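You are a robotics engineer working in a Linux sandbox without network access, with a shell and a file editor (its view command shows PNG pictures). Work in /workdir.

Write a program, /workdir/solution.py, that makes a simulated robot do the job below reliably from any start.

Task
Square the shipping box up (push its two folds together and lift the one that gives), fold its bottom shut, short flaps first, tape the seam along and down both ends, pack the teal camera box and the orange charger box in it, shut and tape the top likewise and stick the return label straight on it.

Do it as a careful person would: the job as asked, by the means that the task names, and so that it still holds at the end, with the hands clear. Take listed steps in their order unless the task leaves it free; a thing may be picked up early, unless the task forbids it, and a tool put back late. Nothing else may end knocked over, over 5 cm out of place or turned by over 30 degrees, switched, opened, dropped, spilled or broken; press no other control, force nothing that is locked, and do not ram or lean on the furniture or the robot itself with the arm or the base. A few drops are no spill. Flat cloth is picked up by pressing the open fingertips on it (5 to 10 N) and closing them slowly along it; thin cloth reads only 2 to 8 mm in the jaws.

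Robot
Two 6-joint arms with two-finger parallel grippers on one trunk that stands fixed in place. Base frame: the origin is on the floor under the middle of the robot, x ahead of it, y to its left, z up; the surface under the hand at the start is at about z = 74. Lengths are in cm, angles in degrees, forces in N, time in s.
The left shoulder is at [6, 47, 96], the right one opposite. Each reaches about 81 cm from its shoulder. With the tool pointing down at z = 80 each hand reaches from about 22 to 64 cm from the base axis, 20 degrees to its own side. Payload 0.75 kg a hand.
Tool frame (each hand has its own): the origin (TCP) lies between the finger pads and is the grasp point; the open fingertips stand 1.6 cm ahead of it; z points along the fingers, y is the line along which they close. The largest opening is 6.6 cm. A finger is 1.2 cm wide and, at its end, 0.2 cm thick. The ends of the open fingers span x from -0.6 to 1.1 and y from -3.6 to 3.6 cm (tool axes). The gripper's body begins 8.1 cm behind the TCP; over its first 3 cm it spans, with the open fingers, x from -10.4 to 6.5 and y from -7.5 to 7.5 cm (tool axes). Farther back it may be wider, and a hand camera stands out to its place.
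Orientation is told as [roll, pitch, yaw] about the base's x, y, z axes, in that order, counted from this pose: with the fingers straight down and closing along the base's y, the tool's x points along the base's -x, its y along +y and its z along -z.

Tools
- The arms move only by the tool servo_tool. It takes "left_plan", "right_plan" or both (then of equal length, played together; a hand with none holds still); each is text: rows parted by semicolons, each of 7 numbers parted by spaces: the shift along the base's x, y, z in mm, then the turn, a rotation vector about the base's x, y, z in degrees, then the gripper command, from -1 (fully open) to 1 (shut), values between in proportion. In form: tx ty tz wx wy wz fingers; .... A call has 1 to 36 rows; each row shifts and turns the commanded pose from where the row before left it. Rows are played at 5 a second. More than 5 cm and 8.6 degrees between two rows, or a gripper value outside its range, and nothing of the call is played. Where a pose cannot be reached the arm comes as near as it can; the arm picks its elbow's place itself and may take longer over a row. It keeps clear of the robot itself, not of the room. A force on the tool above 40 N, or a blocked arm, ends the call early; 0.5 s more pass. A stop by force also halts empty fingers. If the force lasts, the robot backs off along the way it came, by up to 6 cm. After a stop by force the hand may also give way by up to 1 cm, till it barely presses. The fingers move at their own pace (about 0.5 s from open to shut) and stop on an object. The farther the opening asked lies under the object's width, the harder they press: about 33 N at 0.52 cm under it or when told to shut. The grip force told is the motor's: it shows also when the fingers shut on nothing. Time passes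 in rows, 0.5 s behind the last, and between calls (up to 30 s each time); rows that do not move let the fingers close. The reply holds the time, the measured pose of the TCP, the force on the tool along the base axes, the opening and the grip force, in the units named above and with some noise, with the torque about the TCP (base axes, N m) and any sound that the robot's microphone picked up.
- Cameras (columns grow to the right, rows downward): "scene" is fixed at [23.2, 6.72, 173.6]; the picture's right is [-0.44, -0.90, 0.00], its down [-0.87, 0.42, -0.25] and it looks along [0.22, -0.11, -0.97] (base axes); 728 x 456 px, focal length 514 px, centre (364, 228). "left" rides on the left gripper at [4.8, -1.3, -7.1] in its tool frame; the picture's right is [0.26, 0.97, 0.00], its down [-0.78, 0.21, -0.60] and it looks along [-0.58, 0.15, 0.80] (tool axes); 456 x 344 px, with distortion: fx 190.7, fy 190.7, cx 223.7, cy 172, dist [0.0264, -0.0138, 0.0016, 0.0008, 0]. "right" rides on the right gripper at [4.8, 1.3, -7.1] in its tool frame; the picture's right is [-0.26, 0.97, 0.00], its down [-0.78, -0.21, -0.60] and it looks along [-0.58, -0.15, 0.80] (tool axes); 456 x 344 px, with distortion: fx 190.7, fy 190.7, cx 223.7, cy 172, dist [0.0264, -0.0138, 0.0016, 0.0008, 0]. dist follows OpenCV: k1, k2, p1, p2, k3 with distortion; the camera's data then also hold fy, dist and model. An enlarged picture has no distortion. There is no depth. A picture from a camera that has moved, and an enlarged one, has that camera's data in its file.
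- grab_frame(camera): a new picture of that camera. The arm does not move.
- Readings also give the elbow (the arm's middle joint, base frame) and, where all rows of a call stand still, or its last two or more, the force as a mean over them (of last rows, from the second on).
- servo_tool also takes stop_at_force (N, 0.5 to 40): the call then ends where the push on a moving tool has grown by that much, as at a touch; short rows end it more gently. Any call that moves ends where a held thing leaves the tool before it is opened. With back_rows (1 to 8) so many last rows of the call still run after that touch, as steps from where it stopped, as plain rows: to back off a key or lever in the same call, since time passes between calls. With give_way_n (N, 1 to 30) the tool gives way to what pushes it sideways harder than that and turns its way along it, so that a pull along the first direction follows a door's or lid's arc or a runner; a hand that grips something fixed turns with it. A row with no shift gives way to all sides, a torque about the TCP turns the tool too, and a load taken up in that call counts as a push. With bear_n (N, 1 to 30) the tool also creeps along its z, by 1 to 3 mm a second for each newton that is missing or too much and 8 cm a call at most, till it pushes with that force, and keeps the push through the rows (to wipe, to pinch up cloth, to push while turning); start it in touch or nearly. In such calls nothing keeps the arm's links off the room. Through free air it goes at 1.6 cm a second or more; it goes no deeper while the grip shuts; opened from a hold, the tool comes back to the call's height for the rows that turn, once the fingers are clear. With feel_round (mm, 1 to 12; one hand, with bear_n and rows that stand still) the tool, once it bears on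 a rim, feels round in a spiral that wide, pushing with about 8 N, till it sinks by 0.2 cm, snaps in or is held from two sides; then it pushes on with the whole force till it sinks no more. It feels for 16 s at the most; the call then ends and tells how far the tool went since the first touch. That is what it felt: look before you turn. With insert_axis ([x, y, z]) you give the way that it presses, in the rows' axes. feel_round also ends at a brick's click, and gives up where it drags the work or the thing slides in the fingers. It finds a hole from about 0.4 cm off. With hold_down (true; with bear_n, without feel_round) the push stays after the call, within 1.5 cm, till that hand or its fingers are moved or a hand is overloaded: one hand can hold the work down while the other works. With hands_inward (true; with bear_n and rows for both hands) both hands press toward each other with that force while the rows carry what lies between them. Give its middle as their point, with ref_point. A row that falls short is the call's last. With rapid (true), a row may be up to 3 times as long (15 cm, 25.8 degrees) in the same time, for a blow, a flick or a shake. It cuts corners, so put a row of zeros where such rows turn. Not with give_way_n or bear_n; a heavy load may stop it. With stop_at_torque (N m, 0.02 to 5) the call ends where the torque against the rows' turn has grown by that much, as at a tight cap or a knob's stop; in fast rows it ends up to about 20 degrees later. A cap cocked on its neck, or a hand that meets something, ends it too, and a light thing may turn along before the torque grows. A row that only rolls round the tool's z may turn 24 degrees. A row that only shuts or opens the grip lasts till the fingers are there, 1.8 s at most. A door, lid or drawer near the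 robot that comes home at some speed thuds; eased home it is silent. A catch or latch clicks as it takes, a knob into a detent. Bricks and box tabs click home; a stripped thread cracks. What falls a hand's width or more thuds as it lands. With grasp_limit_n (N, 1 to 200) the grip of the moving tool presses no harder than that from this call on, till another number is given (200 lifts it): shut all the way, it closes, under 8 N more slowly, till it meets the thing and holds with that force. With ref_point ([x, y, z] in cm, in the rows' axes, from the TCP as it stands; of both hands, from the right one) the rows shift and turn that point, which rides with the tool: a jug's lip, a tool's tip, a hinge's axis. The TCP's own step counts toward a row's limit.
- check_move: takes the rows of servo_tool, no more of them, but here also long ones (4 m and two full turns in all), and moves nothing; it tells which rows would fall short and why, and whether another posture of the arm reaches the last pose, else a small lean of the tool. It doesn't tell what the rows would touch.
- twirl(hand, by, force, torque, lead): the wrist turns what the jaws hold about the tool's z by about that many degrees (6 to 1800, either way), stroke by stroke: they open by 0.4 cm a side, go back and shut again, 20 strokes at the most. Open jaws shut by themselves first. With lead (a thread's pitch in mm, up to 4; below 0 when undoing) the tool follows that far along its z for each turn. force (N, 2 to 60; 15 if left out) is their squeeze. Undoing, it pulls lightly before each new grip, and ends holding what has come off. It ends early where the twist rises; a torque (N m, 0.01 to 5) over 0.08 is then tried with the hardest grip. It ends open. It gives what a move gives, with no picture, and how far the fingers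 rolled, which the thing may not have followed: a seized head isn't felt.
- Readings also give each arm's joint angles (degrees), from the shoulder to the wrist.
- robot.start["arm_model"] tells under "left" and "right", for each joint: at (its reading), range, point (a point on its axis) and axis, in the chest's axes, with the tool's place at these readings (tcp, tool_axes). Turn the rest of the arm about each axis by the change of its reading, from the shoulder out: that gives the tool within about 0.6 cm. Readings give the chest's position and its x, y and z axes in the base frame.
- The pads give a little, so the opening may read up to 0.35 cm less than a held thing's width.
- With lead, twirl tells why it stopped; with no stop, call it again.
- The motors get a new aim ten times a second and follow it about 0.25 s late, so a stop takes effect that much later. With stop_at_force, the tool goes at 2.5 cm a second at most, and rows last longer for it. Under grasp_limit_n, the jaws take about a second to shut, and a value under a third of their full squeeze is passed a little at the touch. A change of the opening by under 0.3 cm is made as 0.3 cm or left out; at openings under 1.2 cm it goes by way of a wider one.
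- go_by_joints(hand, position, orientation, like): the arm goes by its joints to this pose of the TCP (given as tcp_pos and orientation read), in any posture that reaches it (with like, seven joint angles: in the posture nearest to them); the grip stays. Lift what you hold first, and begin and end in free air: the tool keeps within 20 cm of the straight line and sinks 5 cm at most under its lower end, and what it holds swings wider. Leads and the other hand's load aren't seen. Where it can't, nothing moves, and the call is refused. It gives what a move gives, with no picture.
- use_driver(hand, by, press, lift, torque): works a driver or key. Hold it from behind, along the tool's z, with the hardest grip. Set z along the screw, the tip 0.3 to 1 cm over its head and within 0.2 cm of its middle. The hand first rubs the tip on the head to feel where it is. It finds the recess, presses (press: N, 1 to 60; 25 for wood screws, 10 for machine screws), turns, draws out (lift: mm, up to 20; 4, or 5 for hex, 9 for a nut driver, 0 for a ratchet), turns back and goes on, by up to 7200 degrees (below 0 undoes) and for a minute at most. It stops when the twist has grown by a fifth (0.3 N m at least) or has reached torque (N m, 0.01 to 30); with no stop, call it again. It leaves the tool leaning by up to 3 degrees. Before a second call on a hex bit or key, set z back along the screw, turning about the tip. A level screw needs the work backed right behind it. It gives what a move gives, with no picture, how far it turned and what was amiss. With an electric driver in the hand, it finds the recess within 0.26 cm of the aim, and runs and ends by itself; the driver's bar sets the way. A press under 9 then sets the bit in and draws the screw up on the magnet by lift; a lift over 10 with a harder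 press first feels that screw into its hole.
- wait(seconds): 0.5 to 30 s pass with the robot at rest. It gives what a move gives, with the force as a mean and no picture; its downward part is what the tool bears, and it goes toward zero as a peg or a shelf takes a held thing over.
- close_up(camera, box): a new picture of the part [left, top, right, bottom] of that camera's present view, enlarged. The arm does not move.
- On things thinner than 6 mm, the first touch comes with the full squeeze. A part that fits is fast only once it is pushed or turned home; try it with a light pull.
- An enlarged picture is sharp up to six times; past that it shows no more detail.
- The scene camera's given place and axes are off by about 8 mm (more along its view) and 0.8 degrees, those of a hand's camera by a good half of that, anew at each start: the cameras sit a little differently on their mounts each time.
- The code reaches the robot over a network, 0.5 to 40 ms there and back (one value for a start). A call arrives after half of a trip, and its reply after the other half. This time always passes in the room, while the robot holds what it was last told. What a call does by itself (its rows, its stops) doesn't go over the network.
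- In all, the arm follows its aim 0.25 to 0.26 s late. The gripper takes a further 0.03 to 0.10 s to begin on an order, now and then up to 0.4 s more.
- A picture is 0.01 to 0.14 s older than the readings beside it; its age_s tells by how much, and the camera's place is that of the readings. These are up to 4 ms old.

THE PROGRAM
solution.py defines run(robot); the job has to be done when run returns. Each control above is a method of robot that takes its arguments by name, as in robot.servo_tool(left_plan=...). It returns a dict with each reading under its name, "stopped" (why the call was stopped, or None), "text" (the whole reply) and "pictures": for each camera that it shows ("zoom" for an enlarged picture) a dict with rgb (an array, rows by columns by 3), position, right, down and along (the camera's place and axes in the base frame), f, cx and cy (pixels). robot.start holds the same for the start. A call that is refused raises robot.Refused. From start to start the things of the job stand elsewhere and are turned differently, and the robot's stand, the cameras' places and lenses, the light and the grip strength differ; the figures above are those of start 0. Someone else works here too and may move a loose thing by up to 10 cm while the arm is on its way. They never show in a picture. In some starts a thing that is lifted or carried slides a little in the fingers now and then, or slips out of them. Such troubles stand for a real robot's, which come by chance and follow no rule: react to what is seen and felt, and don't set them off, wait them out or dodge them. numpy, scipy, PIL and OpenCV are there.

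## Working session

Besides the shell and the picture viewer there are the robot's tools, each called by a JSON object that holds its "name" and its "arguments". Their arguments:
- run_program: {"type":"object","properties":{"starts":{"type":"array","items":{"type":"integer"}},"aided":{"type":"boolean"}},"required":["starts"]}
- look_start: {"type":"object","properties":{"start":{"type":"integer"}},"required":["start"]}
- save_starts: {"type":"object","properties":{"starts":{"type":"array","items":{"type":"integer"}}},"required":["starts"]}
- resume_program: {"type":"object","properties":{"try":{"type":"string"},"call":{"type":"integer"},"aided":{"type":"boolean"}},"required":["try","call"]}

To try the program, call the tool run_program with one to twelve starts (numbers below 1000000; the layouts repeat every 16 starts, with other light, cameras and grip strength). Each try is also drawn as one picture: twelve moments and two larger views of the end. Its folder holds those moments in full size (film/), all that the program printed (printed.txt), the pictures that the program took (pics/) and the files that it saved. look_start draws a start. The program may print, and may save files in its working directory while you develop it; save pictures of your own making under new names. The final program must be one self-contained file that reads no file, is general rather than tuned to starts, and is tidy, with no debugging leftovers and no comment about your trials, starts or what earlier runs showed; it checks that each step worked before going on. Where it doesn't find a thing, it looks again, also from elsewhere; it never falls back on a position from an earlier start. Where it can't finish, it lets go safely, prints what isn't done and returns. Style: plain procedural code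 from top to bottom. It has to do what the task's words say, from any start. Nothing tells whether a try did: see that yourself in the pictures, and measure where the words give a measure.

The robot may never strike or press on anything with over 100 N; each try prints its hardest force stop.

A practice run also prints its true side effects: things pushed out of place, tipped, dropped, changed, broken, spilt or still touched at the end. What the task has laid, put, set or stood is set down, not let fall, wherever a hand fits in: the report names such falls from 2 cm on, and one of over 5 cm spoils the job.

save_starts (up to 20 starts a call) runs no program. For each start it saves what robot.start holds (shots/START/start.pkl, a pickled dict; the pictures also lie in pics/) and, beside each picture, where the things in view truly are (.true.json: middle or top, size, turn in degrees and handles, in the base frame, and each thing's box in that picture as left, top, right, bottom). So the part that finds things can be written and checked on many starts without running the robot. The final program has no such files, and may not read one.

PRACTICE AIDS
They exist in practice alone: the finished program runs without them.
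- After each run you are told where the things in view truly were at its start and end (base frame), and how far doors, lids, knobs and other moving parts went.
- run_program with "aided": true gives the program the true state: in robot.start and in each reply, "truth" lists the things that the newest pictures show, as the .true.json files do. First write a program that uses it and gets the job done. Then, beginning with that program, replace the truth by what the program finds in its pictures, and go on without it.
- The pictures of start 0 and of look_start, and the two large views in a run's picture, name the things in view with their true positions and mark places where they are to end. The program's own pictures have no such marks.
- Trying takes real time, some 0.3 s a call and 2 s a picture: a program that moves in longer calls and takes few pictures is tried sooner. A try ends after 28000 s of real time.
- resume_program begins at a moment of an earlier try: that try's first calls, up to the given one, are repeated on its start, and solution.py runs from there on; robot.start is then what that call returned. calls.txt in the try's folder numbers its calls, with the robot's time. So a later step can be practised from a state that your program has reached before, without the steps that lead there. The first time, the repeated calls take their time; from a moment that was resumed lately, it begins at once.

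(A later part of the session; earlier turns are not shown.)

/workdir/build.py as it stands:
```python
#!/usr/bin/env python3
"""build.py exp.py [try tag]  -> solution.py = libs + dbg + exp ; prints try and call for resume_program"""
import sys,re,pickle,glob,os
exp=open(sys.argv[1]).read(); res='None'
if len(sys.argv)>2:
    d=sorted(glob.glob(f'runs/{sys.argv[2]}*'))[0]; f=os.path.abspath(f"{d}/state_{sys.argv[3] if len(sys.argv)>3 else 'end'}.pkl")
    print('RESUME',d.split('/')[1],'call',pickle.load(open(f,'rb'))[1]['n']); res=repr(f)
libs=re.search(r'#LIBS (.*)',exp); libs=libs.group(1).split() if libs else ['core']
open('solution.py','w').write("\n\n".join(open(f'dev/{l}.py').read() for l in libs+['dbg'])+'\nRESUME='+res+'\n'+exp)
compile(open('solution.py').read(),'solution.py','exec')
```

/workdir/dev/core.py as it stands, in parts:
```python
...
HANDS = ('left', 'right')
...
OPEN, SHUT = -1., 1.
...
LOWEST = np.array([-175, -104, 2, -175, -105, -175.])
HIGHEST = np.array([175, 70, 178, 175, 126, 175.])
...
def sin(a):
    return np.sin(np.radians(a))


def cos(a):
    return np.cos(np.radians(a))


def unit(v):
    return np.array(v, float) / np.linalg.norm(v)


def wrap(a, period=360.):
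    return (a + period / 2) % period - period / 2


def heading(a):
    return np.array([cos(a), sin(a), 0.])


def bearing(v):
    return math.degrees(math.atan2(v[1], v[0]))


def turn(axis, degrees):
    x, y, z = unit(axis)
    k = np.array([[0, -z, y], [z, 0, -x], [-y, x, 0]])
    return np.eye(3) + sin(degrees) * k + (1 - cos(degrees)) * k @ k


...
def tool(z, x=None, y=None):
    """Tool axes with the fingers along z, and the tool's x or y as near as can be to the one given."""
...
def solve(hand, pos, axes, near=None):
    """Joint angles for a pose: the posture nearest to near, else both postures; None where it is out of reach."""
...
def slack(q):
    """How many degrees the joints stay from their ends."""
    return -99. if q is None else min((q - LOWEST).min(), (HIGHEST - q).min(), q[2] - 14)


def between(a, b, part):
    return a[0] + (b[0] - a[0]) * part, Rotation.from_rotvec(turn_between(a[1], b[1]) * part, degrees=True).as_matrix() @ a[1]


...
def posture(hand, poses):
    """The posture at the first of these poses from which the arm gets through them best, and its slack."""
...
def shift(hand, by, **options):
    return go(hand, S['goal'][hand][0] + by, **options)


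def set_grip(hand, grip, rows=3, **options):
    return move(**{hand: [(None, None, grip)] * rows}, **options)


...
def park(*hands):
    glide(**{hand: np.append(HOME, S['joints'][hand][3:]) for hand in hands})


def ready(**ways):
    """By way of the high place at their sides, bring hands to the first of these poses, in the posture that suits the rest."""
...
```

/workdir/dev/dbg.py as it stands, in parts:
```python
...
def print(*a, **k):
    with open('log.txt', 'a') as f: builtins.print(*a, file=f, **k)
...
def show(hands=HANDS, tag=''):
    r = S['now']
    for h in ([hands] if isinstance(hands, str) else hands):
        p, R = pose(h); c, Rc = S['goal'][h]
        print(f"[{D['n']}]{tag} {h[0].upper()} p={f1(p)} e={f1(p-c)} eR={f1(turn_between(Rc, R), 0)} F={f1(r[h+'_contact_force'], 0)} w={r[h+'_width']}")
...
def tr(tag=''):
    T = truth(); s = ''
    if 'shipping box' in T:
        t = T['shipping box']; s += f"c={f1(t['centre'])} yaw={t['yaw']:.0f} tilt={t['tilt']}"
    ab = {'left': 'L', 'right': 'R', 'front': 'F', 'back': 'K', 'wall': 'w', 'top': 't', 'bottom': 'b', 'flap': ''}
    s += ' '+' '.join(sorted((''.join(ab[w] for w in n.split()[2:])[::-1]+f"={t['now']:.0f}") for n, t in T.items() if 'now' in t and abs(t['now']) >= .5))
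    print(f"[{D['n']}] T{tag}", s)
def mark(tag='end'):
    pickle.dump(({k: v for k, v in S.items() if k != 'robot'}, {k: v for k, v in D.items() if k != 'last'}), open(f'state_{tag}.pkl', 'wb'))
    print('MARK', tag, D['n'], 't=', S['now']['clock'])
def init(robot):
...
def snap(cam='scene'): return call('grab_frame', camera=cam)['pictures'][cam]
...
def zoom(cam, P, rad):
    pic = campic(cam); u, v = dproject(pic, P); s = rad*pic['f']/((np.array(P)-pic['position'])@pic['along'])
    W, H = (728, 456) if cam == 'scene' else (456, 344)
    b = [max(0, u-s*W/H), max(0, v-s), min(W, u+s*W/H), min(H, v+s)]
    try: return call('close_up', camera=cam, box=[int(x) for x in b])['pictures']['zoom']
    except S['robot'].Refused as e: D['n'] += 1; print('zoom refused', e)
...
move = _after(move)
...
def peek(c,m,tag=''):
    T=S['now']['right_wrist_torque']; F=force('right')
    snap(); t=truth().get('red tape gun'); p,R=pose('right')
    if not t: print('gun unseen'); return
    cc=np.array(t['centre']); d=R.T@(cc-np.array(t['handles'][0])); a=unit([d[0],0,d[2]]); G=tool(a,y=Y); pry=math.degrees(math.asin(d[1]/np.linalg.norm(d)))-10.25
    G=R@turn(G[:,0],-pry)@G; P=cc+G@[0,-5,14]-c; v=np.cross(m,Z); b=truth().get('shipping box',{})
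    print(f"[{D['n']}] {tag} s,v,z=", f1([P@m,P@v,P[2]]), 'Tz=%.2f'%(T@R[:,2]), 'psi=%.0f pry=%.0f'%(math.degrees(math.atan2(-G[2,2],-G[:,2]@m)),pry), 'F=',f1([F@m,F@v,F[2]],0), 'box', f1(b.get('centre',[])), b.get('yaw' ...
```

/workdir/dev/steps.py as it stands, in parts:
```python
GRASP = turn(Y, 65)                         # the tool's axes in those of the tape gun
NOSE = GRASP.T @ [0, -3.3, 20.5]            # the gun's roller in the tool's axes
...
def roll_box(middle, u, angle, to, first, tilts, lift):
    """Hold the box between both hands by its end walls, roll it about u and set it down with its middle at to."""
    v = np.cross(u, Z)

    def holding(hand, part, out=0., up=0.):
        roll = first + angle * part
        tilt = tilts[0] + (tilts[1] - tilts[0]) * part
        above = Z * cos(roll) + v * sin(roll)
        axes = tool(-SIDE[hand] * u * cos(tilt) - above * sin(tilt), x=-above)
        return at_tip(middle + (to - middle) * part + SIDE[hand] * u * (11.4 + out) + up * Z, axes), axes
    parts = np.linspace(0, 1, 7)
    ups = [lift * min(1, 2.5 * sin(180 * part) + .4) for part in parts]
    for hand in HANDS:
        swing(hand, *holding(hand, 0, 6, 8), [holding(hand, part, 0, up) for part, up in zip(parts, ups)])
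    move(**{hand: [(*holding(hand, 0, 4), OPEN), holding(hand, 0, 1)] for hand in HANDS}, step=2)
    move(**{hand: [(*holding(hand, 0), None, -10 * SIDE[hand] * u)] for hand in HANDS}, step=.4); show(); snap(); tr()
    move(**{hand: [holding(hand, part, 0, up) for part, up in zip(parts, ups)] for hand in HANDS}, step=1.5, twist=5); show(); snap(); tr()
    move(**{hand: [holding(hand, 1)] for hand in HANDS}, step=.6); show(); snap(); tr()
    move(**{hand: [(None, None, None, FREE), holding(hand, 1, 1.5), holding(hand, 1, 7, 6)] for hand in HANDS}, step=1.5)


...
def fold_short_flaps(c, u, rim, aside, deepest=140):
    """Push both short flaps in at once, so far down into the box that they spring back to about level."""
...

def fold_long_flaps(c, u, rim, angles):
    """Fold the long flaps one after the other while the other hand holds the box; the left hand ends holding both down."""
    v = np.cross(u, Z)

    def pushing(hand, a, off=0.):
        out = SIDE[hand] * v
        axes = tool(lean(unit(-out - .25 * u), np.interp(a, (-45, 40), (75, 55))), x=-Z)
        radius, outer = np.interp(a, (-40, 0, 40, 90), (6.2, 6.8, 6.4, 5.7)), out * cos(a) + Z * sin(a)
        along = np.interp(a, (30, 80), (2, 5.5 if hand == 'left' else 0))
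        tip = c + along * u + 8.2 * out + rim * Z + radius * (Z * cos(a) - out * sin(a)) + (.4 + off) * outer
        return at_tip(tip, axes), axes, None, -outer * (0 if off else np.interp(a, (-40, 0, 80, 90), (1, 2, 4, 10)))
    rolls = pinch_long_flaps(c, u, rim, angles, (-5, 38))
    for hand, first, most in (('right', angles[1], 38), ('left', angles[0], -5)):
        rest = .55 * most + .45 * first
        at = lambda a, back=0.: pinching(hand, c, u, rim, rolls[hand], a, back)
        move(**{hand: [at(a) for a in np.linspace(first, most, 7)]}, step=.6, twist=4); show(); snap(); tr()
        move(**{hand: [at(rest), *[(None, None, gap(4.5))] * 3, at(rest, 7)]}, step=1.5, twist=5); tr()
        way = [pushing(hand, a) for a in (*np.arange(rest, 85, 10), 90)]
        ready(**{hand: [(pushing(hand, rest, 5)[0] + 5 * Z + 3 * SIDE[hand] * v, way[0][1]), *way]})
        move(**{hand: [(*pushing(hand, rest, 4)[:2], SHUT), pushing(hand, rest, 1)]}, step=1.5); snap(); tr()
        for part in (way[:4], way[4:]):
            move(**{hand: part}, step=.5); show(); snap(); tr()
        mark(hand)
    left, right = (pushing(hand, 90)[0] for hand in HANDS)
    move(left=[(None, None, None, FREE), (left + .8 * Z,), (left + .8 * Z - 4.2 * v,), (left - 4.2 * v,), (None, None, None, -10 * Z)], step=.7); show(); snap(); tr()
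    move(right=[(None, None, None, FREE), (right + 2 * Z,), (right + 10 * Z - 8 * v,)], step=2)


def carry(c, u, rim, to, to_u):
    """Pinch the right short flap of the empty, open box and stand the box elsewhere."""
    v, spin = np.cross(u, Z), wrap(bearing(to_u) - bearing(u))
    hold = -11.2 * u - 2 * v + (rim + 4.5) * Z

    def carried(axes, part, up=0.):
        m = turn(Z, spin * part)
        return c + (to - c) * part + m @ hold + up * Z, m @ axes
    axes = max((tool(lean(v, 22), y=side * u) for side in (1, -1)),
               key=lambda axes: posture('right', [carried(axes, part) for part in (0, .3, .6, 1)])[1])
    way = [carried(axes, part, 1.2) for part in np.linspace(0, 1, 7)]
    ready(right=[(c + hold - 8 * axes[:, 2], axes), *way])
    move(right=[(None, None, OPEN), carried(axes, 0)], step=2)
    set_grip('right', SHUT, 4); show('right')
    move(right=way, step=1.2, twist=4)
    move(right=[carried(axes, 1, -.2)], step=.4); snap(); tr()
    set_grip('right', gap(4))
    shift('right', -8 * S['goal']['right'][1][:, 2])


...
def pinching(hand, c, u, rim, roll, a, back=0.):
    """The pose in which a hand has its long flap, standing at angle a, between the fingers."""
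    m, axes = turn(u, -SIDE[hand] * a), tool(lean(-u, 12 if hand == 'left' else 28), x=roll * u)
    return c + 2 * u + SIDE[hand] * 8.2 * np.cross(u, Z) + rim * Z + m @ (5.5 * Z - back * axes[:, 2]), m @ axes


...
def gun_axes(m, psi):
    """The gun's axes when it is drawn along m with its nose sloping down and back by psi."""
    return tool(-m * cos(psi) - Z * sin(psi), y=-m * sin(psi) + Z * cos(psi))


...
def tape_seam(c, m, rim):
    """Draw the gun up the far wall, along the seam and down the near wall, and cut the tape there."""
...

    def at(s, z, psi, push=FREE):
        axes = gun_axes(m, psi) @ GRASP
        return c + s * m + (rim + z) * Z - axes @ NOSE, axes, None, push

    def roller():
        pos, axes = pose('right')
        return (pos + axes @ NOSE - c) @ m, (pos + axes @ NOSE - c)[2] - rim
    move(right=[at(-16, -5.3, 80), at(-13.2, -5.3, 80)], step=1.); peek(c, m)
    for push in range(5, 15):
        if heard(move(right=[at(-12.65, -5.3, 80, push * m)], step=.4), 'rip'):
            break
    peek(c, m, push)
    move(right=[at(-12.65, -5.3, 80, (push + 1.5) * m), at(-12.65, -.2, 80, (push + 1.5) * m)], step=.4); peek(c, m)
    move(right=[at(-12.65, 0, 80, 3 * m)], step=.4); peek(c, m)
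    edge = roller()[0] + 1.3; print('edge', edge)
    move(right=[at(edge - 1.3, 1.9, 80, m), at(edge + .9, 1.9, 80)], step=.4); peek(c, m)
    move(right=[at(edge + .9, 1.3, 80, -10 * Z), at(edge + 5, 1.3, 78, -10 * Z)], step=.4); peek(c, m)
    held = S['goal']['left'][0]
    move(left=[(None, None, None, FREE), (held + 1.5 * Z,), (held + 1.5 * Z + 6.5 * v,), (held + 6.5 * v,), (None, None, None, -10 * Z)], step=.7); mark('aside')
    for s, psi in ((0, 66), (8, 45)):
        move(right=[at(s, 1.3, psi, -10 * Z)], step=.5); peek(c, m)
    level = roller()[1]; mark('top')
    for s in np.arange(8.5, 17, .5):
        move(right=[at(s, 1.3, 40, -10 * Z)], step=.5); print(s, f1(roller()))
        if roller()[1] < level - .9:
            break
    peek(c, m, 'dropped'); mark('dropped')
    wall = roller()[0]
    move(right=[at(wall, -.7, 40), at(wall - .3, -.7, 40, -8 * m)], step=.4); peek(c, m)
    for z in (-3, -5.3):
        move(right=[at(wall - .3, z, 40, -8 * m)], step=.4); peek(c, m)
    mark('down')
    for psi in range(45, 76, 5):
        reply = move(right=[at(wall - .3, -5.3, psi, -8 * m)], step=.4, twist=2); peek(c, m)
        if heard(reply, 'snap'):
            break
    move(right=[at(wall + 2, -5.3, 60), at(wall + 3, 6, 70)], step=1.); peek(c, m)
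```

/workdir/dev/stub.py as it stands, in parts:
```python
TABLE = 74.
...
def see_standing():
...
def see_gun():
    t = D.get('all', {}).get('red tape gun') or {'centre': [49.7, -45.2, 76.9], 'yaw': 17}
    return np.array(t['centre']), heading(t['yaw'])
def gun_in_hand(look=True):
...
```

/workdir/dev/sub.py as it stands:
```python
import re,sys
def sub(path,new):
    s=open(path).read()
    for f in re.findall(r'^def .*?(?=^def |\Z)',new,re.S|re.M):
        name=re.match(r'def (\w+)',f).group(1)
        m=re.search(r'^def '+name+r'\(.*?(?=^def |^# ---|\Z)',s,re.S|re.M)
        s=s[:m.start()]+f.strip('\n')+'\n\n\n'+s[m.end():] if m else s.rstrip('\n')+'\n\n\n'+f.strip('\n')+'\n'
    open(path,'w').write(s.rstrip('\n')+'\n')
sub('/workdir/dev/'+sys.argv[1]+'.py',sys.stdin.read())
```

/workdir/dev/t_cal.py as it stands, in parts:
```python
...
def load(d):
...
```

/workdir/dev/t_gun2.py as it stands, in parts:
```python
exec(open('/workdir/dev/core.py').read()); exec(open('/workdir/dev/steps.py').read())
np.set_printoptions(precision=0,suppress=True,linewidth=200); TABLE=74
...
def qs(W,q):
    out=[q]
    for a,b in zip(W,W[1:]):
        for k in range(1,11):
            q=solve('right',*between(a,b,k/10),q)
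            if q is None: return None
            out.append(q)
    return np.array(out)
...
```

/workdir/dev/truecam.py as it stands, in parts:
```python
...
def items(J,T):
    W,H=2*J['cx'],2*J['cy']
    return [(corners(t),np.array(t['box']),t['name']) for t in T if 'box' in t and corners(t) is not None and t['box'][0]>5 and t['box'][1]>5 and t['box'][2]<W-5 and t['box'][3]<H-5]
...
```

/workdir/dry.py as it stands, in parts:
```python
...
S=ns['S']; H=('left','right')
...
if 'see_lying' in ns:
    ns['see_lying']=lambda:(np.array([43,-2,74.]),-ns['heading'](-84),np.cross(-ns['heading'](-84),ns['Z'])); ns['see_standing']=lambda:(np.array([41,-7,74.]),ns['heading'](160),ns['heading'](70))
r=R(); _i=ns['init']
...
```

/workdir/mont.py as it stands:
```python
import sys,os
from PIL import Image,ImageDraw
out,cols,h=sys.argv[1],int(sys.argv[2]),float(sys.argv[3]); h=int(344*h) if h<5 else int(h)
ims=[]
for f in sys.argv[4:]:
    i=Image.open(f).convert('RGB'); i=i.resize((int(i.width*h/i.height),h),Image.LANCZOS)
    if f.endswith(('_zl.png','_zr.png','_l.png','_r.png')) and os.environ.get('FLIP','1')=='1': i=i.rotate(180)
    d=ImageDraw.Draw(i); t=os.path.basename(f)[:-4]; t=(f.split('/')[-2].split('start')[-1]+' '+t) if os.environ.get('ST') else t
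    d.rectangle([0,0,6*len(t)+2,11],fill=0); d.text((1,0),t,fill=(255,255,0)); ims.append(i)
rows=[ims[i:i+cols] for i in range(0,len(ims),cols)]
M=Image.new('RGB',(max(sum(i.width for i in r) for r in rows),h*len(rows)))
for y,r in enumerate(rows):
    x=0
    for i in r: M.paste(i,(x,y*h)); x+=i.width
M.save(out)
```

```bash
cd /workdir && cat > dev/t_gun3.py <<'E'
exec(open('/workdir/dev/t_gun2.py').read().split("if __name__")[0])
def W(c,m,rim,phi,end,at=-6.5):
    out=[]
    for s,z,psi in ((-16,-5.3,80),(-9.5,-5.3,80),(-12,1.9,80),(-6,0,78),(0,0,66),(8,0,end+5),(14,0,end),(10,-1,end),(10,-5.3,end),(10,-5.3,62),(14,-5.3,50),(14,6,50)):
        G=gun_axes(m,psi); out.append((c+s*m+(rim+z)*Z+G@([0,3.3,at-14]),G@turn(Y,phi)))
    return out
for phi in (70,75,80,85,90):
    for h in (165,170,175,180,190):
      s=''
      for cx,cy in ((40,-7),(44,-7),(42,-13),(46,-13)):
        for rim in (18.3,10.5):
          w=W(np.array([cx,cy,74]),heading(h),rim,phi,40); b=solve('right',*w[0])
          Q=None if b is None else qs(w,b[0])
          if Q is None: s+='   ---    '; continue
          lim=np.minimum(Q-LOWEST,HIGHEST-Q); lim[:,2]=np.minimum(lim[:,2],Q[:,2]-14); i,j=np.unravel_index(lim.argmin(),lim.shape)
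          s+=' %4.0f q%d@%2d'%(lim.min(),j,i/10)
        s+=' |'
      print(phi,h,s)
print(qs(w:=W(np.array([42,-9,74]),heading(178),10.5,82,40),solve('right',*w[0])[0])[::10])
E
python3 dev/t_gun3.py
```

```text
70 165  -109 q3@11  -77 q3@11 | -113 q3@11  -68 q3@11 | -114 q3@11  -71 q3@11 | -125 q3@11  -53 q3@11 |
70 170  -114 q3@11  -67 q3@11 | -124 q3@11  -49 q3@11 | -130 q3@11  -58 q3@11 | -173 q3@11  -28 q3@ 6 |
70 175  -128 q3@11  -49 q3@11 |  -44 q3@10  -25 q3@ 6 | -178 q3@11  -31 q3@ 6 |  -19 q3@ 6  -11 q3@ 6 |
70 180   -46 q3@ 6  -26 q3@ 6 |  -12 q3@ 6   -8 q3@ 6 |  -25 q3@ 6  -12 q3@ 6 |   19 q2@ 0   12 q3@ 6 |
70 190    16 q2@ 0   15 q3@ 6 |   ---       ---     |   20 q2@ 0   15 q2@ 6 |   ---       ---     |
75 165   -94 q3@11  -58 q3@11 |  -92 q3@11  -43 q3@11 |  -98 q3@11  -48 q3@11 |  -94 q3@11  -29 q3@ 6 |
75 170   -93 q3@11  -43 q3@11 |  -84 q3@11  -27 q3@ 6 | -113 q3@11  -30 q3@ 6 |  -23 q3@ 6  -15 q3@ 6 |
75 175   -96 q3@11  -27 q3@ 6 |  -18 q3@ 6  -12 q3@ 6 |  -27 q3@ 6  -16 q3@ 6 |   10 q3@ 6    2 q3@ 6 |
75 180   -19 q3@ 6  -12 q3@ 6 |   11 q3@ 6    4 q3@ 6 |   13 q3@ 6    3 q3@ 6 |   20 q1@ 0   19 q1@ 0 |
75 190    19 q1@ 0   18 q1@ 0 |   ---       ---     |   20 q1@ 0   15 q2@ 6 |   ---       ---     |
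80 165   -71 q3@11  -40 q3@11 |  -51 q3@11  -27 q3@ 6 |  -61 q3@11  -30 q3@ 6 |  -24 q3@ 6  -17 q3@ 6 |
80 170   -51 q3@11  -27 q3@ 6 |  -21 q3@ 6  -15 q3@ 6 |  -27 q3@ 6  -18 q3@ 6 |   -2 q3@ 6   -3 q3@ 6 |
80 175   -21 q3@ 6  -15 q3@ 6 |    0 q3@ 6   -2 q3@ 6 |   -2 q3@ 6   -4 q3@ 6 |   24 q3@ 6   12 q3@ 6 |
80 180     1 q3@ 6   -1 q3@ 6 |   20 q1@ 0   13 q3@ 6 |   24 q2@ 8   14 q3@ 6 |   20 q1@ 0   17 q1@ 0 |
80 190    18 q1@ 0   16 q1@ 0 |   ---       ---     |   19 q1@ 0   15 q2@ 6 |   ---       ---     |
85 165   -41 q3@11  -27 q3@ 6 |  -22 q3@ 6  -17 q3@ 6 |  -26 q3@ 6  -19 q3@ 6 |   -8 q3@ 6   -7 q3@ 6 |
85 170   -22 q3@ 6  -17 q3@ 6 |   -6 q3@ 6   -6 q3@ 6 |   -9 q3@ 6   -7 q3@ 6 |   11 q3@ 6    6 q3@ 6 |
85 175    -5 q3@ 6   -5 q3@ 6 |   12 q3@ 6    7 q3@ 6 |   13 q3@ 6    6 q3@ 6 |   25 q1@ 0   20 q3@ 6 |
85 180    14 q3@ 6    8 q3@ 6 |   19 q1@ 0   16 q1@ 0 |   24 q2@ 8   19 q2@ 6 |   19 q1@ 0   15 q1@ 0 |
85 190    17 q1@ 0   14 q1@ 0 |   ---       ---     |   18 q1@ 0   15 q1@ 0 |   ---       ---     |
90 165   -22 q3@ 6  -18 q3@ 6 |   -9 q3@ 6   -8 q3@ 6 |  -12 q3@ 6  -10 q3@ 6 |    4 q3@ 6    2 q3@ 6 |
90 170    -9 q3@ 6   -8 q3@ 6 |    5 q3@ 6    3 q3@ 6 |    4 q3@ 6    2 q3@ 6 |   20 q3@ 6   14 q3@ 6 |
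90 175     6 q3@ 6    3 q3@ 6 |   20 q3@ 6   14 q3@ 6 |   23 q3@ 6   15 q3@ 6 |   24 q1@ 0   19 q1@ 0 |
90 180    23 q3@ 6   15 q3@ 6 |   18 q1@ 0   14 q1@ 0 |   25 q2@ 8   19 q2@ 6 |   17 q1@ 0   13 q1@ 0 |
90 190    16 q1@ 0   12 q1@ 0 |   ---       ---     |   17 q1@ 0   13 q1@ 0 |   ---       ---     |
[[ 19.  45.  65.  90.  66.  61.]
 [ 22.  34.  86.  96.  64.  50.]
 [ 21.  32.  74.  89.  64.  66.]
 [ 24.  22.  95.  96.  61.  51.]
 [ 33.   8. 118. 108.  56.  26.]
 [ 55.  -4. 144. 144.  50. -23.]
 [ 74.  -6. 151. 169.  50. -44.]
 [ 63.  -2. 149. 157.  54. -38.]
 [ 63.   9. 150. 160.  65. -43.]
 [ 47.   4. 140. 134.  55.  -3.]
 [ 65.   2. 150. 159.  58. -31.]
 [ 65. -20. 141. 143.  31. -10.]]
```

```bash
cd /workdir && cat > dev/t_gun4.py <<'E'
exec(open('/workdir/dev/t_gun3.py').read().split("for phi in")[0])
import json,glob
F=np.diag([-1,-1,1])
def pick(g,a,phi,m,at=-6.5):
    b=np.cross(Z,a); lying=tool(a,y=b); hold=np.array([0,-1.7,at]); out=[]
    rim = np.array([[x, -5 + 1.3*sin(k), 14 + 1.3*cos(k)] for x in (2.9, -2.5) for k in range(0, 360, 30)])
    for part in np.linspace(0,1,6):
        _, axes = between((g, lying), (g, gun_axes(m, 75)), part)
        pos = g + lying @ [0, -5, 14] - 12*part*X + axes @ (hold - [0, -5, 14]); pos[2] = TABLE - ((rim - hold) @ axes[2]).min()
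        out.append((pos,axes@turn(Y,phi)))
    return out+[(out[-1][0]+12*Z,out[-1][1])]
guns=[([49.7,-45.2],17),([45,-58],-9),([52,-50],29),([43,-43],-9),([53,-61],-9),([43,-61],29),([53,-43],10),([48,-52],5)]
for phi,h,flip in ((45,150,1),(50,160,1),(55,160,1),(80,180,0),(85,180,0),(90,178,0)):
    for rim in (18.3,10.5):
        s=''
        for g,yaw in guns:
            w=[(p,R@F if flip else R) for p,R in pick(np.array([*g,76.9]),heading(yaw),phi,heading(h))+W(np.array([42.5,-10,74]),heading(h),rim,phi,40)]
            b=solve('right',*w[0]); r=[]
            for q in b:
                Q=qs(w,q); r.append((-99,0) if Q is None else (min(slack(x) for x in Q),np.abs(Q[:,4]).min()))
            k=int(r[1][0]>r[0][0]); s+=' %d:%4.0f/%2.0f'%(k,*r[k])
        print(phi,h,flip,rim,s)
E
python3 dev/t_gun4.py
```

```text
45 150 1 18.3  1: -75/14 1: -75/11 1: -75/27 0:  21/ 9 1: -75/10 1: -75/42 1: -75/ 6 1: -75/14
45 150 1 10.5  1: -83/14 1: -83/11 1: -83/27 0:  21/ 9 1: -83/10 1: -83/28 1: -83/ 6 1: -83/14
50 160 1 18.3  1: -88/16 1: -88/12 1: -88/28 0:  23/ 6 1: -88/11 1: -88/28 1: -88/ 8 1: -88/15
50 160 1 10.5  1:-101/15 1:-101/12 1:-101/15 0:  23/ 6 1:-101/11 1:-101/15 1:-101/ 8 1:-101/15
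55 160 1 18.3  1: -96/16 1: -96/11 1: -96/21 0:  21/ 5 1: -96/ 9 1: -96/21 1: -96/ 8 1: -96/14
55 160 1 10.5  1:-112/ 7 1:-112/ 7 1:-112/ 7 0:  21/ 5 1:-112/ 7 1:-112/ 7 1:-112/ 7 1:-112/ 7
80 180 0 18.3  0:  20/23 0:  -4/21 0:  18/23 0:  13/17 0: -99/ 0 0:   4/23 0:  20/23 0:   8/23
80 180 0 10.5  0:  11/26 0:  -4/21 0:  11/31 0:  11/17 0: -99/ 0 0:   4/31 0:  11/29 0:   8/24
85 180 0 18.3  0:  17/31 0:  -6/28 0:  16/31 0:  10/24 0: -99/ 0 0:   1/31 0:  18/31 0:   6/31
85 180 0 10.5  0:  17/33 0:  -6/28 0:  16/39 0:  10/24 0: -99/ 0 0:   1/35 0:  18/36 0:   6/31
90 178 0 18.3  0:  16/35 0:  -6/35 0:  15/35 0:   9/31 0: -99/ 0 0:   0/35 0:  18/35 0:   5/35
90 178 0 10.5  0:  16/40 0:  -6/35 0:  15/44 0:   9/31 0: -99/ 0 0:   0/39 0:  18/43 0:   5/38
```

```bash
cd /workdir && python3 - <<'E'
import json,glob
for i in range(16):
    o=None
    for f in glob.glob(f'shots/{i}/pics/*.true.json'):
        T=json.load(open(f)); T=T if isinstance(T,list) else T['things']
        for t in T:
            if 'gun' in t['name']: o=(t['centre'],t['yaw'],f.split('_')[-1][:5])
    print(i,o)
E
python3 mont.py pics/m.png 4 0.48 $(for i in $(seq 0 15); do echo shots/$i/pics/000_scene.png; done)
```

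```text
0 None
1 ([53.0, -53.4, 76.9], 11.0, 'left.')
2 None
3 None
4 None
5 None
6 ([43.8, -51.4, 76.9], -3.0, 'left.')
7 ([49.4, -52.8, 76.9], 5.0, 'left.')
8 ([44.5, -60.5, 76.9], 10.0, 'left.')
9 None
10 ([43.5, -44.0, 76.9], 10.0, 'left.')
11 None
12 None
13 None
14 None
15 ([45.0, -48.9, 76.9], 29.0, 'left.')
```

View /workdir/pics/m.png

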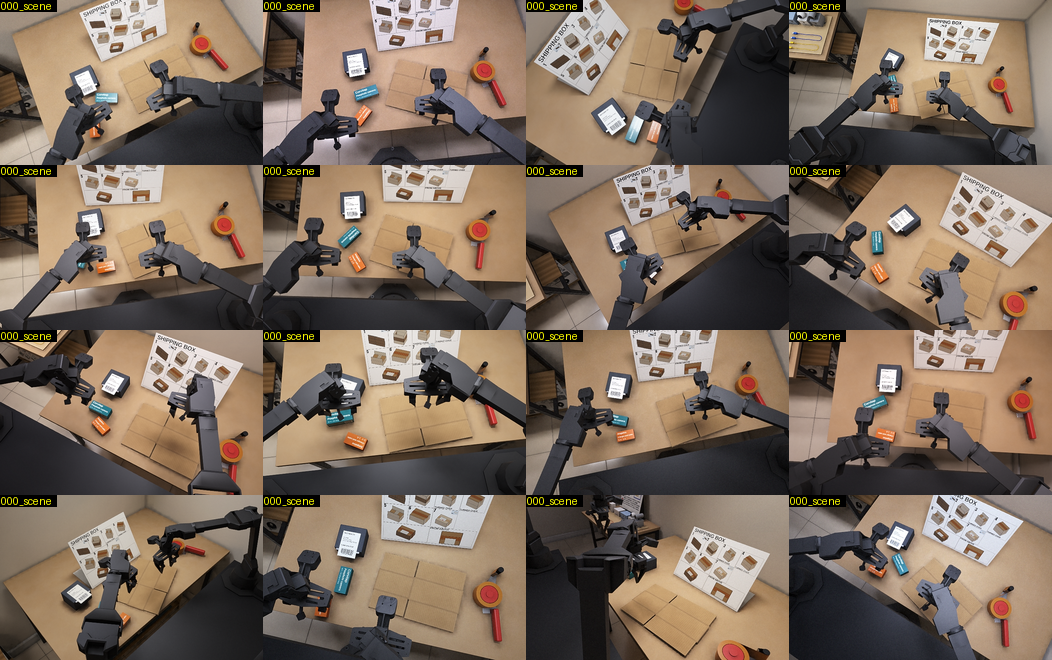

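```bash
cd /workdir && cat dev/e27.py dev/e28.py; grep -h MARK runs/044*/log.txt; python3 dev/sub.py steps <<'E'
def take_gun(g, a, m):
    """Grip the lying gun by its handle and raise it over its nose till it hangs."""
    lying, hold = tool(a, y=np.cross(Z, a)), np.array([-.1, -1.7, -6.5])
    nose = np.array([[x, -5 + 1.3 * sin(k), 14 + 1.3 * cos(k)] for x in (2.9, -2.5) for k in range(0, 360, 30)])
    foot = g + lying @ [0, -5, 14]

    def raised(part):
        _, axes = between((g, lying), (g, gun_axes(m, 75)), part)
        pos = foot - 12 * part * X + max(-42 - foot[1], 0) * part ** 2 * Y + axes @ (hold - [0, -5, 14])
        pos[2] = TABLE - ((nose - hold) @ axes[2]).min() + .2 * part
        return pos, axes @ GRASP
    way = [raised(k / 10) for k in range(11)]
    start, axes = way[0]
    ready(right=[(start + 12 * Z, axes), *way])
    move(right=[(start - 5 * axes[:, 2], None, OPEN), (start,)], step=1.5)
    set_grip('right', SHUT, 5); S['gun_side'] = 1; gun_in_hand()
    move(right=way, step=1.2, twist=4)
    S['load']['right'] = (5.5, GRASP.T @ -hold, NOSE)
    shift('right', 12 * Z, step=1.5); gun_in_hand()
    return way
E
sed -i 's/^GRASP = turn(Y, 65) /GRASP = turn(Y, 82) /' dev/steps.py
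cat > dev/e35.py <<'E'
#LIBS core stub steps
def exp(robot):
    init(robot)
    c, u, v = see_standing()
    carry(c, u, 18.1, np.array([42.5, -10, 74]), heading(180)); park(*HANDS); mark('carried')
    c, u, v = see_standing()
    fold_short_flaps(c, u, 18.1, 2.5); park(*HANDS); mark('short')
    c, u, v = see_standing()
    fold_long_flaps(c, u, 18.1, (-88, 0)); park('right'); mark('shut')
    c, m, v = see_standing(); S['box'] = c, m
    S['way'] = take_gun(*see_gun(), m); mark('gun')
    tape_seam(c, m, 18.3); zoom('scene', c+18*Z, 14); snap('left'); mark('taped')
E
sed -i "s/np.array(\[41,-7,74.\]),ns\['heading'\](160),ns\['heading'\](70))/np.array([42.5,-10,74.]),ns['heading'](180),ns['heading'](90))/" dry.py
python3 build.py dev/e35.py 044 stood && python3 dry.py 3 | grep -v -e tips -e unseen -e '^    ' -e '^[0-9]'
```

```text
#LIBS core stub steps
def exp(robot):
    init(robot)
    c,u,v=see_standing(); print(c,u)
    fold_short_flaps(c,u,18.1,2.5); park(*HANDS); mark('short')
    c,u,v=see_standing(); print(c,u)
    fold_long_flaps(c,u,18.1,-88); park('right'); show(); print(see_standing()); mark('shut')
#LIBS core stub steps
def exp(robot):
    init(robot)
    c,u,v=see_standing(); print(c,u)
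    fold_long_flaps(c,u,18.1,(-88,0)); park('right'); show(); print(see_standing()); mark('shut')
MARK stood 108 t= 157.8
RESUME 044_start3 call 108
MARK carried 119 t= 20.199999999999974
File "solution.py", line 310, in ready
swing(hand, q)
File "solution.py", line 270, in swing
if bend * q[4] < 0 or abs(twist - q[3]) > 60:
TypeError: 'NoneType' object is not subscriptable

dry t= 20
```

```bash
cd /workdir && python3 - <<'E'
s=open('/workdir/dev/steps.py').read()
old=s[s.index("def fold_long_flaps"):s.index("def carry(")]
new=old.replace("def fold_long_flaps(c, u, rim, angles):","def fold_long_flaps(c, u, rim, angles, to, to_u):").replace("""    v = np.cross(u, Z)

    def pushing""","""    rolls = pinch_long_flaps(c, u, rim, angles, (-5, 38), to, to_u)
    c, u, v = to, to_u, np.cross(to_u, Z)

    def pushing""").replace("    rolls = pinch_long_flaps(c, u, rim, angles, (-5, 38))\n","").replace("unit(-out - .25 * u)","unit(-out - .1 * u)")
s=s.replace(old,new)
open('/workdir/dev/steps.py','w').write(s)
E
python3 dev/sub.py steps <<'E'
def pinch_long_flaps(c, u, rim, angles, then, to, to_u):
    """Pinch both long flaps, which stand at these angles, and slide the box to its place; gives the rolls of the hands."""
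    rolls, ways, spin = {}, {}, wrap(bearing(to_u) - bearing(u))
    for hand, first, later in zip(HANDS, angles, then):
        choices = {roll: [pinching(hand, c, u, rim, roll, first, 7)]
                   + [pinching(hand, c + (to - c) * part, turn(Z, spin * part) @ u, rim + up, roll, first)
                      for part, up in ((0, 0), (0, .5), (.5, .5), (1, .5), (1, 0))]
                   + [pinching(hand, to, to_u, rim, roll, a) for a in np.linspace(first, later, 5)] for roll in (1, -1)}
        rolls[hand] = max(choices, key=lambda roll: posture(hand, choices[roll])[1]); print(hand, [round(posture(hand, way)[1]) for way in choices.values()])
        ways[hand] = choices[rolls[hand]]
    ready(**ways)
    move(**{hand: [(None, None, OPEN), way[1]] for hand, way in ways.items()}, step=2)
    move(**{hand: [(None, None, SHUT)] * 4 for hand in HANDS}); show(); snap(); tr()
    move(**{hand: way[2:6] for hand, way in ways.items()}, step=.7, twist=3); show(); snap(); tr()
    return rolls
E
cat > dev/e35.py <<'E'
#LIBS core stub steps
def exp(robot):
    init(robot)
    c, u, v = see_standing()
    fold_long_flaps(c, u, 18.1, (-88, 0), np.array([42.5, -10, 74]), heading(180)); park('right'); mark('shut')
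    c, m, v = see_standing(); S['box'] = c, m
    S['way'] = take_gun(*see_gun(), m); mark('gun')
    tape_seam(c, m, 18.3); zoom('scene', c+18*Z, 14); snap('left'); mark('taped')
E
python3 build.py dev/e35.py 052 short && python3 dry.py 3 | grep -v -e tips -e unseen -e '^    ' -e '^[0-9]'
```

```text
RESUME 052_start3 call 138
left [19, -12]
right [34, 34]
  !![154] right fast (5, array([ 13., -21., 102.,  24.,  -1.,  -2.]))
MARK right 163 t= 47.70000000000011
MARK left 178 t= 81.80000000000051
MARK shut 182 t= 89.7000000000006
MARK gun 194 t= 115.30000000000089
edge -10.773870978321387
MARK aside 217 t= 146.8000000000002
MARK top 221 t= 158.19999999999962
MARK dropped 239 t= 170.89999999999938
  !![240] right LIMIT (4, array([ 78., -28., 149., 176.,  27., -43.]))
  !![242] right LIMIT (0, array([ 77., -27., 150., 178.,  30., -53.]))
  !![244] right LIMIT (0, array([ 77., -23., 152., 179.,  37., -54.]))
MARK down 245 t= 176.59999999999914
  !![246] right LIMIT (0, array([ 76., -20., 153., 178.,  41., -53.]))
MARK taped 263 t= 191.7999999999985

dry t= 192
```

{"name": "resume_program", "arguments": {"try": "052_start3", "call": 138, "aided": true}}

```text
start 3: the program ran to its end; ended at 368 s after 59 calls; force stops 1, the hardest at 40 N; side effects: parcel back bottom is still touched; parcel front bottom is still touched; tape gun is still touched; picture: runs/064_start3/film.png
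truly, at the start (base frame, cm): shipping box middle [41.5, 0.0, 74.2], turned -70.0 degrees; teal camera box middle [47.2, 26.9, 76.1], turned -158.0 degrees; shipping box inside top [37.3, -1.5, 82.3], turned -70.0 degrees; orange charger box middle [33.0, 24.6, 75.7], turned 14.0 degrees; return label middle [61.4, 30.5, 81.5], turned -112.0 degrees; shipping box left bottom flap middle [32.3, -0.1, 74.8], turned to 0.0 degrees (shut 90.0, open 0.0); shipping box front bottom flap middle [32.9, -3.1, 74.2], turned to 0.0 degrees (shut 90.0, open 0.0); shipping box left wall middle [40.5, 2.8, 74.8], turned to 2.0 degrees (shut 90.0, open 0.0); shipping box back bottom flap middle [38.3, -18.2, 75.1], turned to 0.0 degrees (shut 90.0, open 0.0); shipping box back wall middle [46.9, -15.1, 75.1], turned to 178.0 degrees (shut 90.0, open 0.0); shipping box left top flap middle [48.7, 5.8, 74.8], turned to 0.0 degrees (shut 90.0, open 0.0); shipping box front top flap middle [50.1, 3.0, 74.2], turned to 0.0 degrees (shut 90.0, open 0.0); shipping box back top flap middle [55.5, -12.0, 75.1], turned to 0.0 degrees (shut 90.0, open 0.0); label feeder middle [63.8, 29.5, 77.7], turned -112.0 degrees
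truly, at the end (base frame, cm): shipping box middle [43.4, -18.7, 87.1], turned 0.0 degrees; teal camera box middle [47.1, 27.0, 76.1], turned -159.0 degrees; shipping box inside top [43.4, -10.5, 91.6], turned 0.0 degrees; orange charger box middle [33.0, 24.6, 75.7], turned 14.0 degrees; return label middle [61.4, 30.5, 81.5], turned -112.0 degrees; shipping box left bottom flap middle [35.9, -10.4, 91.5], turned to 95.0 degrees (shut 90.0, open 0.0); shipping box back bottom flap middle [42.7, -6.4, 92.4], turned to 87.1 degrees (shut 90.0, open 0.0); shipping box front bottom flap middle [43.4, -14.6, 92.2], turned to 90.1 degrees (shut 90.0, open 0.0); shipping box left wall middle [31.9, -10.6, 87.1], turned to 92.2 degrees (shut 90.0, open 0.0); red tape gun middle [59.3, -9.4, 98.4], turned -13.0 degrees; shipping box back wall middle [42.7, -2.4, 87.1], turned to 87.8 degrees (shut 90.0, open 0.0); shipping box right bottom flap middle [50.2, -10.7, 91.6], turned to 92.3 degrees (shut 90.0, open 0.0); shipping box left top flap middle [31.9, -10.6, 78.4], turned to 0.0 degrees (shut 90.0, open 0.0); shipping box right wall middle [54.3, -10.5, 87.1], turned to 92.2 degrees (shut 90.0, open 0.0); shipping box front top flap middle [43.4, -18.3, 78.0], turned to 5.6 degrees (shut 90.0, open 0.0); shipping box back top flap middle [42.7, -2.2, 78.0], turned to -1.4 degrees (shut 90.0, open 0.0)
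truly, parts that move: shipping box left bottom flap turns from 90 (shut) to 0 (open) degrees: 0 at the start, 0 to 156.2 on the way, 95 at the end; shipping box front bottom flap turns from 90 (shut) to 0 (open) degrees: 0 at the start, 0 to 90.5 on the way, 90.1 at the end; shipping box left wall turns from 90 (shut) to 0 (open) degrees: 2 at the start, 2 to 132.5 on the way, 92.2 at the end; shipping box back bottom flap turns from 90 (shut) to 0 (open) degrees: 0 at the start, -156.7 to 90.4 on the way, 87.1 at the end; shipping box back wall turns from 90 (shut) to 0 (open) degrees: 178 at the start, 47.5 to 178 on the way, 87.8 at the end; shipping box left top flap turns from 90 (shut) to 0 (open) degrees: 0 at the start, 0 to 0 on the way, 0 at the end; shipping box front top flap turns from 90 (shut) to 0 (open) degrees: 0 at the start, -0.1 to 5.6 on the way, 5.6 at the end; shipping box back top flap turns from 90 (shut) to 0 (open) degrees: 0 at the start, -3.2 to 2.3 on the way, -1.4 at the end
```

```bash
cd /workdir && ./l 064 170 | grep -v '^\[[0-9]*\] [LR] p='; ./m 064 2 1.0 'p*_[zl]*'
```

```text
== 064_start3
[139] T c=38.8 -14.0 87.1 yaw=-20 tilt=90 bF=1 bK=-88 bL=95 bR=92 tF=0 wK=92 wL=88 wR=88
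left [19, -12]
right [34, 34]
[147] T c=38.8 -14.0 87.1 yaw=-20 tilt=90 bF=1 bK=-89 bL=95 bR=92 tF=1 tK=2 wK=92 wL=88 wR=88
[149] T c=42.2 -18.0 87.1 yaw=0 tilt=90 bK=-88 bL=95 bR=92 tF=1 tK=0 wK=92 wL=88 wR=88
[151] T c=42.4 -18.1 87.5 yaw=0 tilt=91 bF=33 bK=-87 bL=95 bR=92 tF=1 tK=-1 wK=91 wL=89
[152] T c=42.3 -18.0 87.1 yaw=0 tilt=90 bF=13 bK=-88 bL=95 bR=92 tF=1 tK=2 wK=92 wL=88
[160] T c=42.3 -18.0 87.1 yaw=0 tilt=90 bF=13 bK=-88 bL=95 bR=92 tF=1 tK=1 wK=92 wL=88 wR=88
[162] T c=42.9 -17.9 87.1 yaw=0 tilt=90 bF=49 bK=-89 bL=95 bR=92 tF=1 tK=2 wK=89 wL=91 wR=91
[164] T c=43.4 -17.9 87.1 yaw=0 tilt=90 bF=90 bK=-89 bL=95 bR=92 tF=1 tK=2 wK=88 wL=92 wR=92
MARK right 164 t= 290.0
[166] T c=43.4 -18.2 87.1 yaw=0 tilt=90 bF=90 bK=-6 bL=95 bR=92 tF=3 wK=88 wL=92
[167] T c=43.4 -18.2 87.1 yaw=0 tilt=90 bF=90 bK=-39 bL=95 bR=92 tF=2 wK=88 wL=92
[175] T c=43.4 -18.2 87.1 yaw=0 tilt=90 bF=90 bK=-39 bL=95 bR=92 tF=2 wK=88 wL=92 wR=92
[177] T c=43.4 -18.3 87.1 yaw=0 tilt=90 bF=90 bK=-15 bL=95 bR=92 tF=3 tK=-1 wK=88 wL=92 wR=92
[179] T c=43.4 -18.5 87.1 yaw=0 tilt=90 bF=90 bK=90 bL=95 bR=92 tF=4 tK=-2 wK=88 wL=92
MARK left 179 t= 325.1
[181] T c=43.4 -18.6 87.1 yaw=0 tilt=90 bF=90 bK=88 bL=95 bR=94 tF=5 tK=-3 wK=88 wL=92
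MARK shut 183 t= 333.4
[184] T c=43.4 -18.6 87.1 yaw=0 tilt=90 bF=90 bK=88 bL=95 bR=97 tF=5 tK=-3 wK=88 wL=92
[192] gun phi=-82 pry=-1 h=2.9 0.6 -0.3 roller=64.5 -46.0 76.9 w=2.2 F=-5 1 3
[196] gun phi=-82 pry=-0 h=3.1 -0.1 1.0 roller=52.2 -40.9 87.2 w=2.17 F=3 -1 -10
MARK gun 196 t= 360.0
[197] >> stopped in row 36 (right hand): the force on the tool passed its limit at 40 N (the readings are from after the stop); the commanded pose is now the measured one
ABORTls: cannot access '/workdir/runs/064_start3/p*_[zl]*.png': No such file or directory
Traceback (most recent call last):
  File "/workdir/mont.py", line 11, in <module>
    M=Image.new('RGB',(max(sum(i.width for i in r) for r in rows),h*len(rows)))
                       ~~~^^^^^^^^^^^^^^^^^^^^^^^^^^^^^^^^^^^^^^^
ValueError: max() iterable argument is empty
```

View /workdir/pics/m.png

```text
The path /workdir/pics/m.png does not exist. Please provide a valid path.
```

```bash
cd /workdir && tail -4 runs/064*/log.txt; tail -1 runs/064*/data.jsonl | python3 -c "
import json,sys
d=json.loads(sys.stdin.read()); r=d['r']; print({k:v for k,v in r.items() if k.startswith('right')}); print(d['goal']['right'][0], d['aim']['right'][0])"; ls runs/064*/film; python3 mont.py pics/m.png 2 1 runs/064*/film/1[01]*
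```

```text
[197] >> stopped in row 36 (right hand): the force on the tool passed its limit at 40 N (the readings are from after the stop); the commanded pose is now the measured one
[197] L p=37.0 -10.6 94.3 e=0.1 -0.2 0.9 eR=-1 -0 0 F=-0 0 2 w=0.0
[197] R p=57.1 -10.4 104.5 e=0.0 0.0 0.0 eR=0 0 0 F=-15 -4 -5 w=2.17
ABORT
{'right_tcp_pos': [58.33, -11.66, 106.58], 'right_orientation': [54.5, 82.3, -39.4], 'right_contact_force': [-15.1, -3.6, -5.4], 'right_wrist_torque': [0.12, 0.16, -0.26], 'right_width': 2.17, 'right_grasp_force': 30.2, 'right_joint angles': [16.9, 40.4, 0.0, 62.8, 90.4, 68.5, 71.2], 'right_elbow': [28.91, -40.0, 115.0], "right joints allow a turn about the tool's z of": [100.0, -240.0]}
[55.94007794276821, -10.450000000000001, 107.76159792305114] [56.48381455651434, -11.752767679792559, 113.09732709515843]
00_0s.png
01_22s.png
02_47s.png
03_75s.png
04_97s.png
05_147s.png
06_185s.png
07_250s.png
08_279s.png
09_312s.png
10_329s.png
11_368s.png
```

View /workdir/pics/m.png

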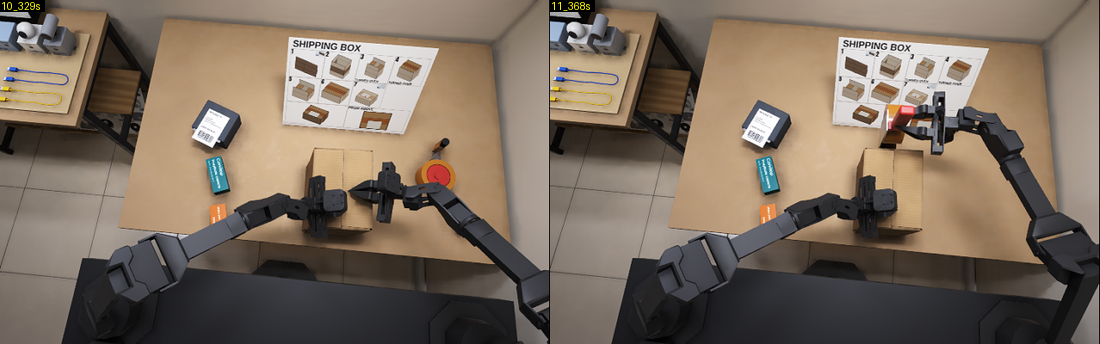

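```bash
cd /workdir && cat > dev/t_gun5.py <<'E'
exec(open('/workdir/dev/t_gun2.py').read().split("if __name__")[0])
def W(c,m,rim,phi,end,at=-6.5):
    out=[]
    for s,z,psi in ((-14,-5.3,80),(-9.5,-5.3,80),(-12.6,1.9,80),(-6,0,78),(0,0,66),(8,0,end+5),(13.5,0,end),(10,-1,end),(10,-5.3,end),(10,-5.3,62),(14,-5.3,52),(14,4,52)):
        G=gun_axes(m,psi); out.append((c+s*m+(rim+z)*Z+G@([0,3.3,at-14]),G@turn(Y,phi)))
    return out
for phi in (82,90,100,108):
    for h in (160,165,170,175,180):
      s=''
      for cx,cy in ((40,-10),(45,-10),(40,-14),(45,-14)):
        for rim in (18.3,10.5):
          w=W(np.array([cx,cy,74]),heading(h),rim,phi,42); b=solve('right',*w[0])
          Q=None if b is None else qs(w,b[0])
          if Q is None: s+='   ---    '; continue
          lim=np.minimum(Q-LOWEST,HIGHEST-Q); i,j=np.unravel_index(lim.argmin(),lim.shape)
          s+=' %3.0f q%d %3.0f'%(lim.min(),j,Q[:,2].min())
        s+=' |'
      print(phi,h,s)
E
python3 dev/t_gun5.py
```

```text
82 160  -62 q3  92 -39 q3 100 | -38 q3  78 -26 q3  87 | -62 q3  95 -38 q3 103 | -32 q3  82 -23 q3  90 |
82 165  -46 q3  86 -30 q3  95 | -20 q3  72 -15 q3  81 | -44 q3  89 -28 q3  98 | -15 q3  75 -11 q3  85 |
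82 170  -26 q3  80 -18 q3  89 |  -0 q3  64  -2 q3  75 | -24 q3  84 -16 q3  93 |   8 q3  68   3 q3  78 |
82 175   -5 q3  74  -5 q3  83 |  22 q3  56  12 q3  67 |   1 q3  78  -2 q3  87 |  29 q2  61  19 q3  71 |
82 180   21 q3  67  10 q3  77 |  26 q1  46  22 q1  59 |  22 q2  72  17 q3  81 |  28 q2  52  21 q2  64 |
90 160  -30 q3  94 -24 q3 102 | -14 q3  81 -11 q3  89 | -28 q3  97 -22 q3 105 | -10 q3  84  -8 q3  92 |
90 165  -17 q3  89 -14 q3  96 |   1 q3  75  -1 q3  82 | -15 q3  92 -12 q3  99 |   6 q3  78   3 q3  86 |
90 170   -3 q3  83  -3 q3  91 |  16 q3  67  11 q3  75 |   2 q3  87  -1 q3  94 |  23 q3  71  16 q3  79 |
90 175   14 q3  77   9 q3  84 |  29 q1  59  23 q3  67 |  22 q3  81  13 q3  88 |  29 q2  64  24 q2  71 |
90 180   28 q2  70  22 q3  77 |  24 q1  49  19 q1  58 |  22 q2  74  17 q2  81 |  27 q1  55  21 q1  63 |
100 160   -8 q3  96  -8 q3 101 |   5 q3  83   3 q3  87 |  -6 q3  99  -6 q3 104 |   9 q3  86   6 q3  90 |
100 165    3 q3  91   1 q3  95 |  16 q3  76  13 q3  81 |   6 q3  94   4 q3  98 |  21 q3  80  17 q3  84 |
100 170   15 q3  85  11 q3  89 |  28 q3  69  23 q1  73 |  19 q3  88  15 q3  92 |  32 q1  73  24 q1  77 |
100 175   27 q3  79  22 q3  82 |  25 q1  61  19 q1  65 |  25 q2  82  21 q2  86 |  28 q1  66  21 q1  69 |
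100 180   30 q2  72  24 q1  76 |  20 q1  52  14 q1  56 |  24 q2  76  19 q2  80 |  23 q1  57  16 q1  61 |
108 160    4 q3  97   3 q3  99 |  14 q3  83  13 q3  85 |   7 q3 100   5 q3 102 |  18 q3  86  16 q3  88 |
108 165   14 q3  91  12 q3  93 |  23 q3  76  22 q3  78 |  17 q3  94  15 q3  96 |  28 q3  80  23 q1  81 |
108 170   23 q3  85  21 q3  87 |  26 q1  69  18 q1  70 |  27 q3  89  25 q3  90 |  28 q1  73  20 q1  74 |
108 175   31 q1  79  23 q1  80 |  22 q1  61  14 q1  62 |  26 q2  83  24 q2  84 |  24 q1  66  16 q1  67 |
108 180   27 q1  72  19 q1  73 |  17 q1  51   9 q1  52 |  26 q2  76  22 q1  77 |  20 q1  57  12 q1  58 |
```

```bash
cd /workdir && sed -i 's/^GRASP = turn(Y, 82) /GRASP = turn(Y, 103)/' dev/steps.py && python3 - <<'E'
s=open('/workdir/dev/steps.py').read()
s=s.replace("    move(right=[at(-16, -5.3, 80), at(-13.2, -5.3, 80)], step=1.); peek(c, m)","    pos, axes = at(-14.8, -5.3, 80)[:2]\n    move(right=[(pos - 14 * v, axes), (pos,)], step=1.5, twist=4); peek(c, m); mark('beside')")
s=s.replace("at(s, 1.3, 40,","at(s, 1.3, 42,").replace("-.7, 40","-.7, 42").replace("z, 40, -8","z, 42, -8").replace("range(45, 76, 5)","range(47, 76, 5)").replace("at(wall + 2, -5.3, 60), at(wall + 3, 6, 70)","at(wall + 1.5, -5.3, 58), at(wall + 1.5, 5, 62)").replace("np.arange(8.5, 17, .5)","np.arange(8.5, 15.6, .5)")
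open('/workdir/dev/steps.py','w').write(s)
E
sed -i 's/heading(180)/heading(168)/' dev/e35.py; sed -i "s/ns\['heading'\](180),ns\['heading'\](90)/ns['heading'](168),ns['heading'](78)/" dry.py
python3 build.py dev/e35.py 052 short && python3 dry.py 3 | grep -v -e tips -e unseen -e '^    ' -e '^[0-9]'
```

```text
RESUME 052_start3 call 138
left [14, -9]
right [23, 23]
  !![154] right fast (5, array([  13.,  -21.,  102., -118.,   -1.,  153.]))
MARK right 163 t= 49.70000000000013
MARK left 175 t= 79.10000000000049
MARK shut 179 t= 87.00000000000058
MARK gun 191 t= 112.60000000000088
MARK beside 193 t= 117.30000000000094
edge -10.70486830215212
MARK aside 213 t= 141.4000000000004
MARK top 217 t= 152.7999999999998
MARK dropped 233 t= 163.8999999999996
MARK down 239 t= 169.59999999999937
MARK taped 255 t= 182.69999999999882

dry t= 183
```

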